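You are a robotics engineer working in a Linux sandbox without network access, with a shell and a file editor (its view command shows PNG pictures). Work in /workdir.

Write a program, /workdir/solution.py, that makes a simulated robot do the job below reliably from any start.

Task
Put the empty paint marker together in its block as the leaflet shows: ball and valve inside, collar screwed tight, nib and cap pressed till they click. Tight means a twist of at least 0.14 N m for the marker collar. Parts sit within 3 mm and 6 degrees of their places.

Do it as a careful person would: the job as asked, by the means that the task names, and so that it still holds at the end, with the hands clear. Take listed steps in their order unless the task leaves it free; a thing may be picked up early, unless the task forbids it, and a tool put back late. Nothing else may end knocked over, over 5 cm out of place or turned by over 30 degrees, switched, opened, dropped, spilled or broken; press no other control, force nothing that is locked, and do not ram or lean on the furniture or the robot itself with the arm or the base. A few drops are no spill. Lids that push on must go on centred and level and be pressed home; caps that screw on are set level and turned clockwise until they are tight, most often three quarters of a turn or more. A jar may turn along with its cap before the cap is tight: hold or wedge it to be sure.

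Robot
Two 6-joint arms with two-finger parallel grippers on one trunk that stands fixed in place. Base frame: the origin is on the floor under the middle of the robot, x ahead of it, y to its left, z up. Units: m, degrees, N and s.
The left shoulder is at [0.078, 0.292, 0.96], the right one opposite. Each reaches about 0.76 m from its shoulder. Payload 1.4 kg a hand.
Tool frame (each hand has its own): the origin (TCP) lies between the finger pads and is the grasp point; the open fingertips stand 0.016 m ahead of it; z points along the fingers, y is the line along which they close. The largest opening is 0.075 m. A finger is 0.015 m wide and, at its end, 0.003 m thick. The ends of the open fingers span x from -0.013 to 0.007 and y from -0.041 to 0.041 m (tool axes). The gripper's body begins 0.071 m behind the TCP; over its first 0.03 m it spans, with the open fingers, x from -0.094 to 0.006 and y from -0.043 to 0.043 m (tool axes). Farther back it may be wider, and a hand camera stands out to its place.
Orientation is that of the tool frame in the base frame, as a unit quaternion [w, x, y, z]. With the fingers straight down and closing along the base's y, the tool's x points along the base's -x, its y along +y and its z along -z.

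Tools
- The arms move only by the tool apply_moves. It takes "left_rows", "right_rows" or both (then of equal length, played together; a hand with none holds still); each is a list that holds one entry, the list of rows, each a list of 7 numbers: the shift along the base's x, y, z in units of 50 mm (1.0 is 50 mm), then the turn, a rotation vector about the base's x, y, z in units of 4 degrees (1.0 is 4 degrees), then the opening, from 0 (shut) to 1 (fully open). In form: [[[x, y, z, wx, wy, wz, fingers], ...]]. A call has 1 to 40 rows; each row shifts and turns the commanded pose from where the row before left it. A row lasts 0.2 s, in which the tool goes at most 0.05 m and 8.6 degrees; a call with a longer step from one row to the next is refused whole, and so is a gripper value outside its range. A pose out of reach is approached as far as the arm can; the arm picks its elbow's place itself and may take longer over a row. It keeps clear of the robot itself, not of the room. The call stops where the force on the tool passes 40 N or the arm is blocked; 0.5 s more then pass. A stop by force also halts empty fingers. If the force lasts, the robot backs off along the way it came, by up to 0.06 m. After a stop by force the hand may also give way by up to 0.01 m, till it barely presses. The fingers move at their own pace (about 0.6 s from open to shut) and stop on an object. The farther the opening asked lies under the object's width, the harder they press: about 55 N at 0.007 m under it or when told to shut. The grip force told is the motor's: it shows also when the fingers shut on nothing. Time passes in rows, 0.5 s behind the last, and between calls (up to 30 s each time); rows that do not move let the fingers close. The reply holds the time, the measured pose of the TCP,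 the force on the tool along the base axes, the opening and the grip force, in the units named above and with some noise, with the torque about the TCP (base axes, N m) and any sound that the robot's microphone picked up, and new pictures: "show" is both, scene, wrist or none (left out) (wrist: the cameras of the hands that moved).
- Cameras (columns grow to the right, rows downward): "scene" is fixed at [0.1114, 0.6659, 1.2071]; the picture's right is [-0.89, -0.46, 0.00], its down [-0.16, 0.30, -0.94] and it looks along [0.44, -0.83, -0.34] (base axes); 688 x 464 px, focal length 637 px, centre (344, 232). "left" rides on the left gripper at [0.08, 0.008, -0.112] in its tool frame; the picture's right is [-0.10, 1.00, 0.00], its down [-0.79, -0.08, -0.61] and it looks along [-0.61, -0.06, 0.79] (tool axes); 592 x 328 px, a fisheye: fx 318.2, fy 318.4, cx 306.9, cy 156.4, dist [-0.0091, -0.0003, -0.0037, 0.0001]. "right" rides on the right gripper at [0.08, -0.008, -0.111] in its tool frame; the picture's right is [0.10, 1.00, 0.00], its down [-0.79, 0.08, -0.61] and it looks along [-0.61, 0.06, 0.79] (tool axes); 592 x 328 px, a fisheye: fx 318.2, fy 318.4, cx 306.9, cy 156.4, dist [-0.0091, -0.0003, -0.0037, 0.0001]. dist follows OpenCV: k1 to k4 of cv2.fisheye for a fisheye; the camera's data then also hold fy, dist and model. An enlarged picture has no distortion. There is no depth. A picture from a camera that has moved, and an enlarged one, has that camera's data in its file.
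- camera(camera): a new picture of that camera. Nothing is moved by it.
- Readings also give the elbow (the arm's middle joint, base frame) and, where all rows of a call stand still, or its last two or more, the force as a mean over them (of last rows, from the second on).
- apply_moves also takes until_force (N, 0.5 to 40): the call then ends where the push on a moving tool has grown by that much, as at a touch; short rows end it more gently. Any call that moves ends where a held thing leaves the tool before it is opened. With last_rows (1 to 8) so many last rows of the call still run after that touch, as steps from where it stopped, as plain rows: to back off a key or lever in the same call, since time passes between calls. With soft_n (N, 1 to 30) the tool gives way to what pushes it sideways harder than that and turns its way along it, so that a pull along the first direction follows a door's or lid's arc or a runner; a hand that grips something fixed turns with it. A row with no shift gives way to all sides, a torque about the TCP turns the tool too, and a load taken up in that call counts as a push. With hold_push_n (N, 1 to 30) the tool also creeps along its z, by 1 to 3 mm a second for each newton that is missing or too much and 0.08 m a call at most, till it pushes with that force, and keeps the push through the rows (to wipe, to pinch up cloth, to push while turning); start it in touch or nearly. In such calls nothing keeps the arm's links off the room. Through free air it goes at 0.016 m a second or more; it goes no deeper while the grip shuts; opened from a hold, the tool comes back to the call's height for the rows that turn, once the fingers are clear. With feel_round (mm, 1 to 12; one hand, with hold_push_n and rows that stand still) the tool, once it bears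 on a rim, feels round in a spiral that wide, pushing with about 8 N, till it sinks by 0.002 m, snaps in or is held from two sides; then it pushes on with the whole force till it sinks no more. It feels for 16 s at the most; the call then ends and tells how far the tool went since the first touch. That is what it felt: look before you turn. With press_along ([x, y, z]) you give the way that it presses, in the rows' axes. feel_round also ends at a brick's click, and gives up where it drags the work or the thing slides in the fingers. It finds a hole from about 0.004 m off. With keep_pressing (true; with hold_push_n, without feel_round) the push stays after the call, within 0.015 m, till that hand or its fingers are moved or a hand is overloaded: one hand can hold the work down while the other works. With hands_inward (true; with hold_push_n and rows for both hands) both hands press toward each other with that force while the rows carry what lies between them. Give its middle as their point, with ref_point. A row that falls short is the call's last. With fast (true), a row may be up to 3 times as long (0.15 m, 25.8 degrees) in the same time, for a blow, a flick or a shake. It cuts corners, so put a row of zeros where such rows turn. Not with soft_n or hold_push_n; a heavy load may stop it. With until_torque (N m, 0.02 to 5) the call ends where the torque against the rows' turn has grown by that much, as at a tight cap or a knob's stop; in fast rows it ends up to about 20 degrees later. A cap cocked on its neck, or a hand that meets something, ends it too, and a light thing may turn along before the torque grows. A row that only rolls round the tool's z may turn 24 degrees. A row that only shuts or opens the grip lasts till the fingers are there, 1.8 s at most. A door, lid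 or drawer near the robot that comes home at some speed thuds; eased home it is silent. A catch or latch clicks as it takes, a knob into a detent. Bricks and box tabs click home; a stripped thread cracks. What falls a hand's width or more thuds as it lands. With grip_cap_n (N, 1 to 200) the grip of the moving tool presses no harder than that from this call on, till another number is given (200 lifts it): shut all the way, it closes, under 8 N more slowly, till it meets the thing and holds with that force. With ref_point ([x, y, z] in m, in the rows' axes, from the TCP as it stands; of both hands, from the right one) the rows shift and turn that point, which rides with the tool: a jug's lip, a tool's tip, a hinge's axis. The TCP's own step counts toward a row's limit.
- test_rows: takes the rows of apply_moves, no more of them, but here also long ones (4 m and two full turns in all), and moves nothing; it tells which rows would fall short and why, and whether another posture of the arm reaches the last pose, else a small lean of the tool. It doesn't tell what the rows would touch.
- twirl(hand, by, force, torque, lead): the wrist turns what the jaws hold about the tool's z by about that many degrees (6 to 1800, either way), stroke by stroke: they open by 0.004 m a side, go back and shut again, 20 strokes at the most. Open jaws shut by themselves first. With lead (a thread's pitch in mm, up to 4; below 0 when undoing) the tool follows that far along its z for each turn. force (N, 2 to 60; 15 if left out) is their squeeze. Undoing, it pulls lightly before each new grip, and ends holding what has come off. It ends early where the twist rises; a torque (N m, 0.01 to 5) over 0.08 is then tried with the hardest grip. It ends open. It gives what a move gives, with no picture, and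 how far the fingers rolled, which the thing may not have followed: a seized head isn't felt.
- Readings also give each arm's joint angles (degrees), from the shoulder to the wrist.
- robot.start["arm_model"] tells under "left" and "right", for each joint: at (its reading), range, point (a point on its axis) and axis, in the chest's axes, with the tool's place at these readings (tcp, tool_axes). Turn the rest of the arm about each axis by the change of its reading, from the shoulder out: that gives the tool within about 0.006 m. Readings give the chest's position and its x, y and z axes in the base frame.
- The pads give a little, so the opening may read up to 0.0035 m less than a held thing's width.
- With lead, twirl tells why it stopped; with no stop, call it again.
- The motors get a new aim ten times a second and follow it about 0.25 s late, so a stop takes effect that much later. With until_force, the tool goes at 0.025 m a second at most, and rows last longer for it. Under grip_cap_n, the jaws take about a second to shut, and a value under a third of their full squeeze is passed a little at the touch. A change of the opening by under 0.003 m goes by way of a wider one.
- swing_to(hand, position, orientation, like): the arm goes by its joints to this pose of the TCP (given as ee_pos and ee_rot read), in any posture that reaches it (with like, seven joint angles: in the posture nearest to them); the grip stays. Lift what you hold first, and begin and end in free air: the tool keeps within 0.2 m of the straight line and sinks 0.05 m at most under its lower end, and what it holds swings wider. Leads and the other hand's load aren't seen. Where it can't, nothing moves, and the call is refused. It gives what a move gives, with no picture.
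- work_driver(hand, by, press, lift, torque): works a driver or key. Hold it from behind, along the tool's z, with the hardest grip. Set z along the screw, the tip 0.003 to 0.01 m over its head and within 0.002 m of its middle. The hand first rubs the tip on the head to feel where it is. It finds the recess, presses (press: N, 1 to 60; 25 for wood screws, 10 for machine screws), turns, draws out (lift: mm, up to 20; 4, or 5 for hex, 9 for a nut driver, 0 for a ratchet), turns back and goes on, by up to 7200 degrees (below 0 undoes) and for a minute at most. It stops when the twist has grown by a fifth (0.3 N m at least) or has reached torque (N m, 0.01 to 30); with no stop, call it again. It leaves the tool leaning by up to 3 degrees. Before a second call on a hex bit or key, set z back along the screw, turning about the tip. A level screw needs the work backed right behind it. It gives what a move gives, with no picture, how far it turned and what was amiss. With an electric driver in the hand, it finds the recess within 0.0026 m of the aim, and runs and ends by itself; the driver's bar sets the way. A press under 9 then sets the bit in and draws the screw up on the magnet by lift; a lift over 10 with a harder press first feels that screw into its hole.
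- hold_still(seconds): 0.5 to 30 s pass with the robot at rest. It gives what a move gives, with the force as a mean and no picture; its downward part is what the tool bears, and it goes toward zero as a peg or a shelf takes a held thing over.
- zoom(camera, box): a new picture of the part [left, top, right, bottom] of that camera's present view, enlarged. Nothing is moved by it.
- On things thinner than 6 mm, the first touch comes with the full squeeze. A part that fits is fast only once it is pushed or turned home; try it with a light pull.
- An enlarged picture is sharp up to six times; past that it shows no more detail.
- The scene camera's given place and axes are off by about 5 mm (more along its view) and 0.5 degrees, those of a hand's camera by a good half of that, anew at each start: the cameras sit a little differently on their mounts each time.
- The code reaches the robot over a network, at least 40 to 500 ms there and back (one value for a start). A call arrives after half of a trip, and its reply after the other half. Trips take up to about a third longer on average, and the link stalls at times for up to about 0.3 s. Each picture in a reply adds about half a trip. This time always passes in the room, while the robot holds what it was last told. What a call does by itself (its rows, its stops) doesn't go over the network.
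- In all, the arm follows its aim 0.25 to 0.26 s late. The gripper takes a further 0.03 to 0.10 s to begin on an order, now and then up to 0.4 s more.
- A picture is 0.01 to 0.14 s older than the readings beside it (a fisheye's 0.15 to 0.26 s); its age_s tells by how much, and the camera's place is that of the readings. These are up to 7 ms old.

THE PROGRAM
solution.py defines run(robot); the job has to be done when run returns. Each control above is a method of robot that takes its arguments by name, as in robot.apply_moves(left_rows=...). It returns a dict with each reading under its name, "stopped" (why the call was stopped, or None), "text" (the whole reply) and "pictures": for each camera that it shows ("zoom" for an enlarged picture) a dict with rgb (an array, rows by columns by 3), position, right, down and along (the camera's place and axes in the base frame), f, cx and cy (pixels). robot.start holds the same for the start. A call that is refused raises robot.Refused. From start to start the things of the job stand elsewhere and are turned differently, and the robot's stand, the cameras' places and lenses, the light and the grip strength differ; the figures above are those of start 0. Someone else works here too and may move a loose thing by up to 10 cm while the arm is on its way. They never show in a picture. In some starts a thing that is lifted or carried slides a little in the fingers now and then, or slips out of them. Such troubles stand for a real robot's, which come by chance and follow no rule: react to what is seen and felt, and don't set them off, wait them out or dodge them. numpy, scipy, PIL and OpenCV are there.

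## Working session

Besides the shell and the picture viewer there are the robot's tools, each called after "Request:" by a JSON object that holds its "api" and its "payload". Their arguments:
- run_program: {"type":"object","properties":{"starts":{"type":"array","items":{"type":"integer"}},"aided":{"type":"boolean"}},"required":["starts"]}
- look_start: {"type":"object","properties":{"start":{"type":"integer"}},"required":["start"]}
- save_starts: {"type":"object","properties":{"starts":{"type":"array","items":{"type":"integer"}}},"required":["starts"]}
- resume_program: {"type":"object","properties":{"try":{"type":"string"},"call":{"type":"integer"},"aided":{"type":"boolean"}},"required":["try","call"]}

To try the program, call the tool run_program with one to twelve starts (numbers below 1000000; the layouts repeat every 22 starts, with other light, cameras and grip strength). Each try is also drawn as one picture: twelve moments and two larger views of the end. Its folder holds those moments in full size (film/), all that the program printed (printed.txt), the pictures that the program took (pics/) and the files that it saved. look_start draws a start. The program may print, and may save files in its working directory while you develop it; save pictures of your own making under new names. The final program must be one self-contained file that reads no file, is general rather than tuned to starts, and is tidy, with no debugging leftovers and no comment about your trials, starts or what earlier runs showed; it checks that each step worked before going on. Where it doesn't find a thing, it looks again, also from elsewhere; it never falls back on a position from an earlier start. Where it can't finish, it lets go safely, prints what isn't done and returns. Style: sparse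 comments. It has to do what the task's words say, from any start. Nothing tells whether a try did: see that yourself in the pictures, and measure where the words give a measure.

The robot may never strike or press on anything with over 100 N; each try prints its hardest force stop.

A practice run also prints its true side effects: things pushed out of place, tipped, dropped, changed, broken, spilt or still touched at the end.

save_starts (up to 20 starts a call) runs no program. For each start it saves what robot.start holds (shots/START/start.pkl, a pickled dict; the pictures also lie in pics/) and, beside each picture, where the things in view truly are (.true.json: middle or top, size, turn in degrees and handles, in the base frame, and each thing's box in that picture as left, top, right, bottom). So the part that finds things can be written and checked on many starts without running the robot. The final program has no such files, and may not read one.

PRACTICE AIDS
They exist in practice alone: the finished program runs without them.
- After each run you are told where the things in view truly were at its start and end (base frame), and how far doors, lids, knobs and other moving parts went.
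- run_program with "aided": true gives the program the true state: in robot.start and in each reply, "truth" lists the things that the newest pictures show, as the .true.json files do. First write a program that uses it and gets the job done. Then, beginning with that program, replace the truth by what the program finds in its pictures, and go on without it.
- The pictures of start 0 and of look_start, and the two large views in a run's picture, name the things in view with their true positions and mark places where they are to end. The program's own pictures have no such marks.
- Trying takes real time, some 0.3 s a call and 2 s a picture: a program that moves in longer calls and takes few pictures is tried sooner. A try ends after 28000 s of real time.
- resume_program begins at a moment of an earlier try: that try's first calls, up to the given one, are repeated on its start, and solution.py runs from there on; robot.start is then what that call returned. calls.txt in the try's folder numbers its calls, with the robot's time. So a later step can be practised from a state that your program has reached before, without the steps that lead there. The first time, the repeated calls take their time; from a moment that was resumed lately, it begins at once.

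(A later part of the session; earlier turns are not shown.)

View /workdir/dev/valve_327347.png

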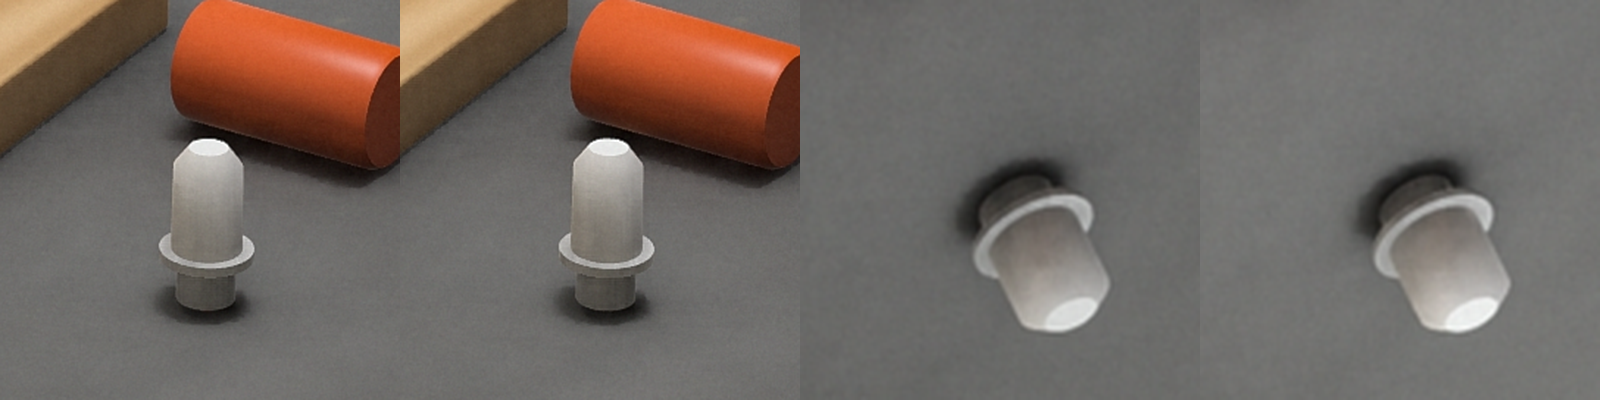

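```bash
cd /workdir && sed -n 405,475p solution.py; grep -n -i "upend\|lay_down\|inverted" solution.py
```

```text
@functools.lru_cache(maxsize=None)
def hand_shape(opening):
    """The hand in its tool frame, at an opening in mm."""
    shape = Shape().box((-94, -43, -86), (6, 43, -66))
    shape.solid(np.vstack([circle(30, z, 10, -44) for z in (-86, -200)]))
    for side in (-1, 1):
        for levels in zip(FINGER, FINGER[1:]):
            shape.solid([(x, side * (opening / 2 + y), z)
                         for z, heel, thick in levels for x in (6, heel) for y in (0, thick)])
    return shape


def finger_edges(opening):
    """The fingers' outline as the hand's own camera sees it, at an opening in mm."""
    shape = Shape()
    edges = (((6, 2.94, 14), (5.8, 6.76, -7)), ((6.2, 7.45, -12), (6, 20.5, -43)), ((-9, -0.4, 12), (-42.7, 1.5, -26)),
             ((4, 0, 16), (-4, 0, 16)))
    for side, edge in itertools.product((-1, 1), edges[:4 if opening > 20 else 2]):
        shape.path(*[(x, side * (opening / 2 + y), z) for x, y, z in edge])
    return shape


def leaflet_shape():
    """The stand in the frame of its printed face, with the sheet's edges and rules."""
    foot = np.array([(x, y, z) for x in (-210, 210) for y, z in ((-3, -5.2), (148.5, 257.2), (154, 255), (196, -5.2))])
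    shape = Shape().solid(foot @ LEAN[:3, :3]).oblong(0, 148.5, 0, 420, 297).ring(45, 0, *DISC[:2] / MM)
    for x in (-101, 0, 101):
        shape.path((x, 9, 0), (x, 268, 0))
    return shape.path((-202, 138, 0), (202, 138, 0))


LEAN = frame(rot([60 * DEG, 0, 0]), (0, 0, 0.0052))
DISC = np.array([0.152, 0.064, 0.0])
LEAFLET = leaflet_shape()
BEADS = unit([p for p in itertools.product((-1, 0, 1), repeat=3) if np.abs(p).sum() in (1, 3)]) * 1.1


class Part:
    """A loose part: origin in its foot, z up as it sits in the marker. Figures in mm and degrees.

    waist: where it is pinched; lean: its tilt when it lies; entry, seat: the height of its foot on its base as it
    enters and when home; depth: how far it is let down before the fingers open; rest: how high it may then stand;
    leeway: how far off centre it may be aimed; hover: how high it waits over its entry.
    """

    def __init__(self, name, shape, waist, lean, entry, seat, depth, rest, leeway, hover=12, base=None):
        self.name, self.shape, self.base, self.lean = name, shape, base, lean * DEG
        self.length = shape.points[:, 2].max()
        self.middle = self.length / 2 * UP
        self.waist, self.entry, self.seat, self.hover = waist * MM, entry * MM, seat * MM, hover * MM
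        self.depth, self.rest, self.leeway = depth * MM, rest * MM, leeway * MM


BALL = Part('ball', Shape().sphere(5.5), waist=5.5, lean=0, entry=106.5, seat=2, depth=0, rest=0, leeway=2)
VALVE = Part('valve', Shape().lathe((4.8, 0), (7.1, 4), (7.1, 22), rings=(0, 1)).lathe((9.6, 22), (9.6, 24))
             .lathe((6, 24), (6, 33), rings=(1,)).lathe((3.5, 33), (3.5, 34.5)),
             waist=23, lean=82, entry=104, seat=82, depth=12, rest=2, leeway=1.2)
COLLAR = Part('collar', Shape().lathe((13.1, 0), (13.5, 1), (13.5, 19), (13, 20.1), rings=(0, 2, 3)).ring(10.4, 0)
              .lathe((11.3, 20.1), (10.87, 45)),
              waist=33, lean=95, entry=106, seat=91, depth=8, rest=11.5, leeway=1.2)
NIB = Part('nib', Shape().solid([(i * x, j * y, z)
                                 for x, y, z in ((6, 3.5, 0), (7.5, 5, 1.5), (7.5, 5, 31), (7.5, 3.6, 34))
                                 for i in (-1, 1) for j in (-1, 1)], creases=True),
           waist=29.5, lean=90, entry=45, seat=29.2, depth=11, rest=8, leeway=0.8, base=COLLAR)
CAP = Part('cap', Shape().lathe((13.8, 0), (13.72, 45.5), (12.6, 48)).ring(11.8, 0),
           waist=33, lean=90, entry=45, seat=20, depth=20, rest=8, leeway=0.8, hover=28, base=COLLAR)
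PARTS = BALL, VALVE, COLLAR, NIB, CAP
SLOT = Shape().oblong(0, 0, 45, 15.8, 10.8)

1561:def upended(T):
1587:    yaws = range(0, 360, 30 if upended(T) else 90)
1710:        sequels = self.carries(part, T, True) if upended(T) else self.deliverable(part, self.grounded(part, T))
1725:        for tipping in (True, False) if upended(T) else (False,):
```

```bash
cd /workdir && grep -n "lean" solution.py | head -20; awk '/def stances|def rests|def resting|def poses/{f=1} f{print NR": "$0; c++} c>25{exit}' solution.py
```

```text
447:    waist: where it is pinched; lean: its tilt when it lies; entry, seat: the height of its foot on its base as it
452:    def __init__(self, name, shape, waist, lean, entry, seat, depth, rest, leeway, hover=12, base=None):
453:        self.name, self.shape, self.base, self.lean = name, shape, base, lean * DEG
460:BALL = Part('ball', Shape().sphere(5.5), waist=5.5, lean=0, entry=106.5, seat=2, depth=0, rest=0, leeway=2)
463:             waist=23, lean=82, entry=104, seat=82, depth=12, rest=2, leeway=1.2)
466:              waist=33, lean=95, entry=106, seat=91, depth=8, rest=11.5, leeway=1.2)
470:           waist=29.5, lean=90, entry=45, seat=29.2, depth=11, rest=8, leeway=0.8, base=COLLAR)
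472:           waist=33, lean=90, entry=45, seat=20, depth=20, rest=8, leeway=0.8, hover=28, base=COLLAR)
627:    lying = rot([0, part.lean, 0])
1729:                turn = tipping * (math.pi - part.lean) * unit(np.cross(UP, (T @ grasp.hold)[:3, 2]))
1799:        """Pictures of the marker at that height, each fitted to the barrel, whose lean is brought up to date."""
623: def stances(part):
624:     """The ways in which a part can rest, its middle over the origin: (how unlikely, its poses for each yaw)."""
625:     if part is BALL:
626:         return [(0.0, np.eye(4)[None])]
627:     lying = rot([0, part.lean, 0])
628:     ways = [(0.0, np.eye(3), 180 if part is NIB else 1), (0.0, lying, 360)]
629:     ways += [(0.02, lying @ rot(math.pi / 2 * UP), 360)] * (part is NIB)
630:     ways += [(0.1, rot([0, math.pi, 0]), 1)] * (part in (COLLAR, CAP))
631:     out = []
632:     for odds, R, span in ways:
633:         T = frame(R, np.r_[-R[:2] @ part.middle, -(part.shape.points @ R[2]).min()])
634:         out.append((odds, np.array([level(0, 0, 0, yaw * DEG) @ T for yaw in range(0, span, 10)])))
635:     return out
636: 
637: 
638: def contrast(views, part, poses, shifts):
639:     """For each pose and shift: the part's tint inside its outline, less that just outside."""
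640:     total = 0
641:     for view in views:
642:         middle = poses[:, :3, :3] @ part.middle + poses[:, :3, 3]
643:         centre = view.project(middle)[:, None]
644:         uv = view.project(part.shape.points @ poses[:, :3, :3].transpose(0, 2, 1) + poses[:, None, :3, 3]) - centre
645:         rim = ((uv @ RAYS.T).max(1)[:, None] / np.maximum(RAYS @ RAYS.T, 1e-6)).min(-1)
646:         radii = np.stack([0.3 * rim, 0.7 * rim, rim + 0.002 * view.scale(middle[0]) + 1], 1)
647:         probes = (centre[:, None] + radii[..., None] * RAYS).reshape(-1, 2)
648:         moves = view.project(middle[0] + shifts) - centre[0]
```

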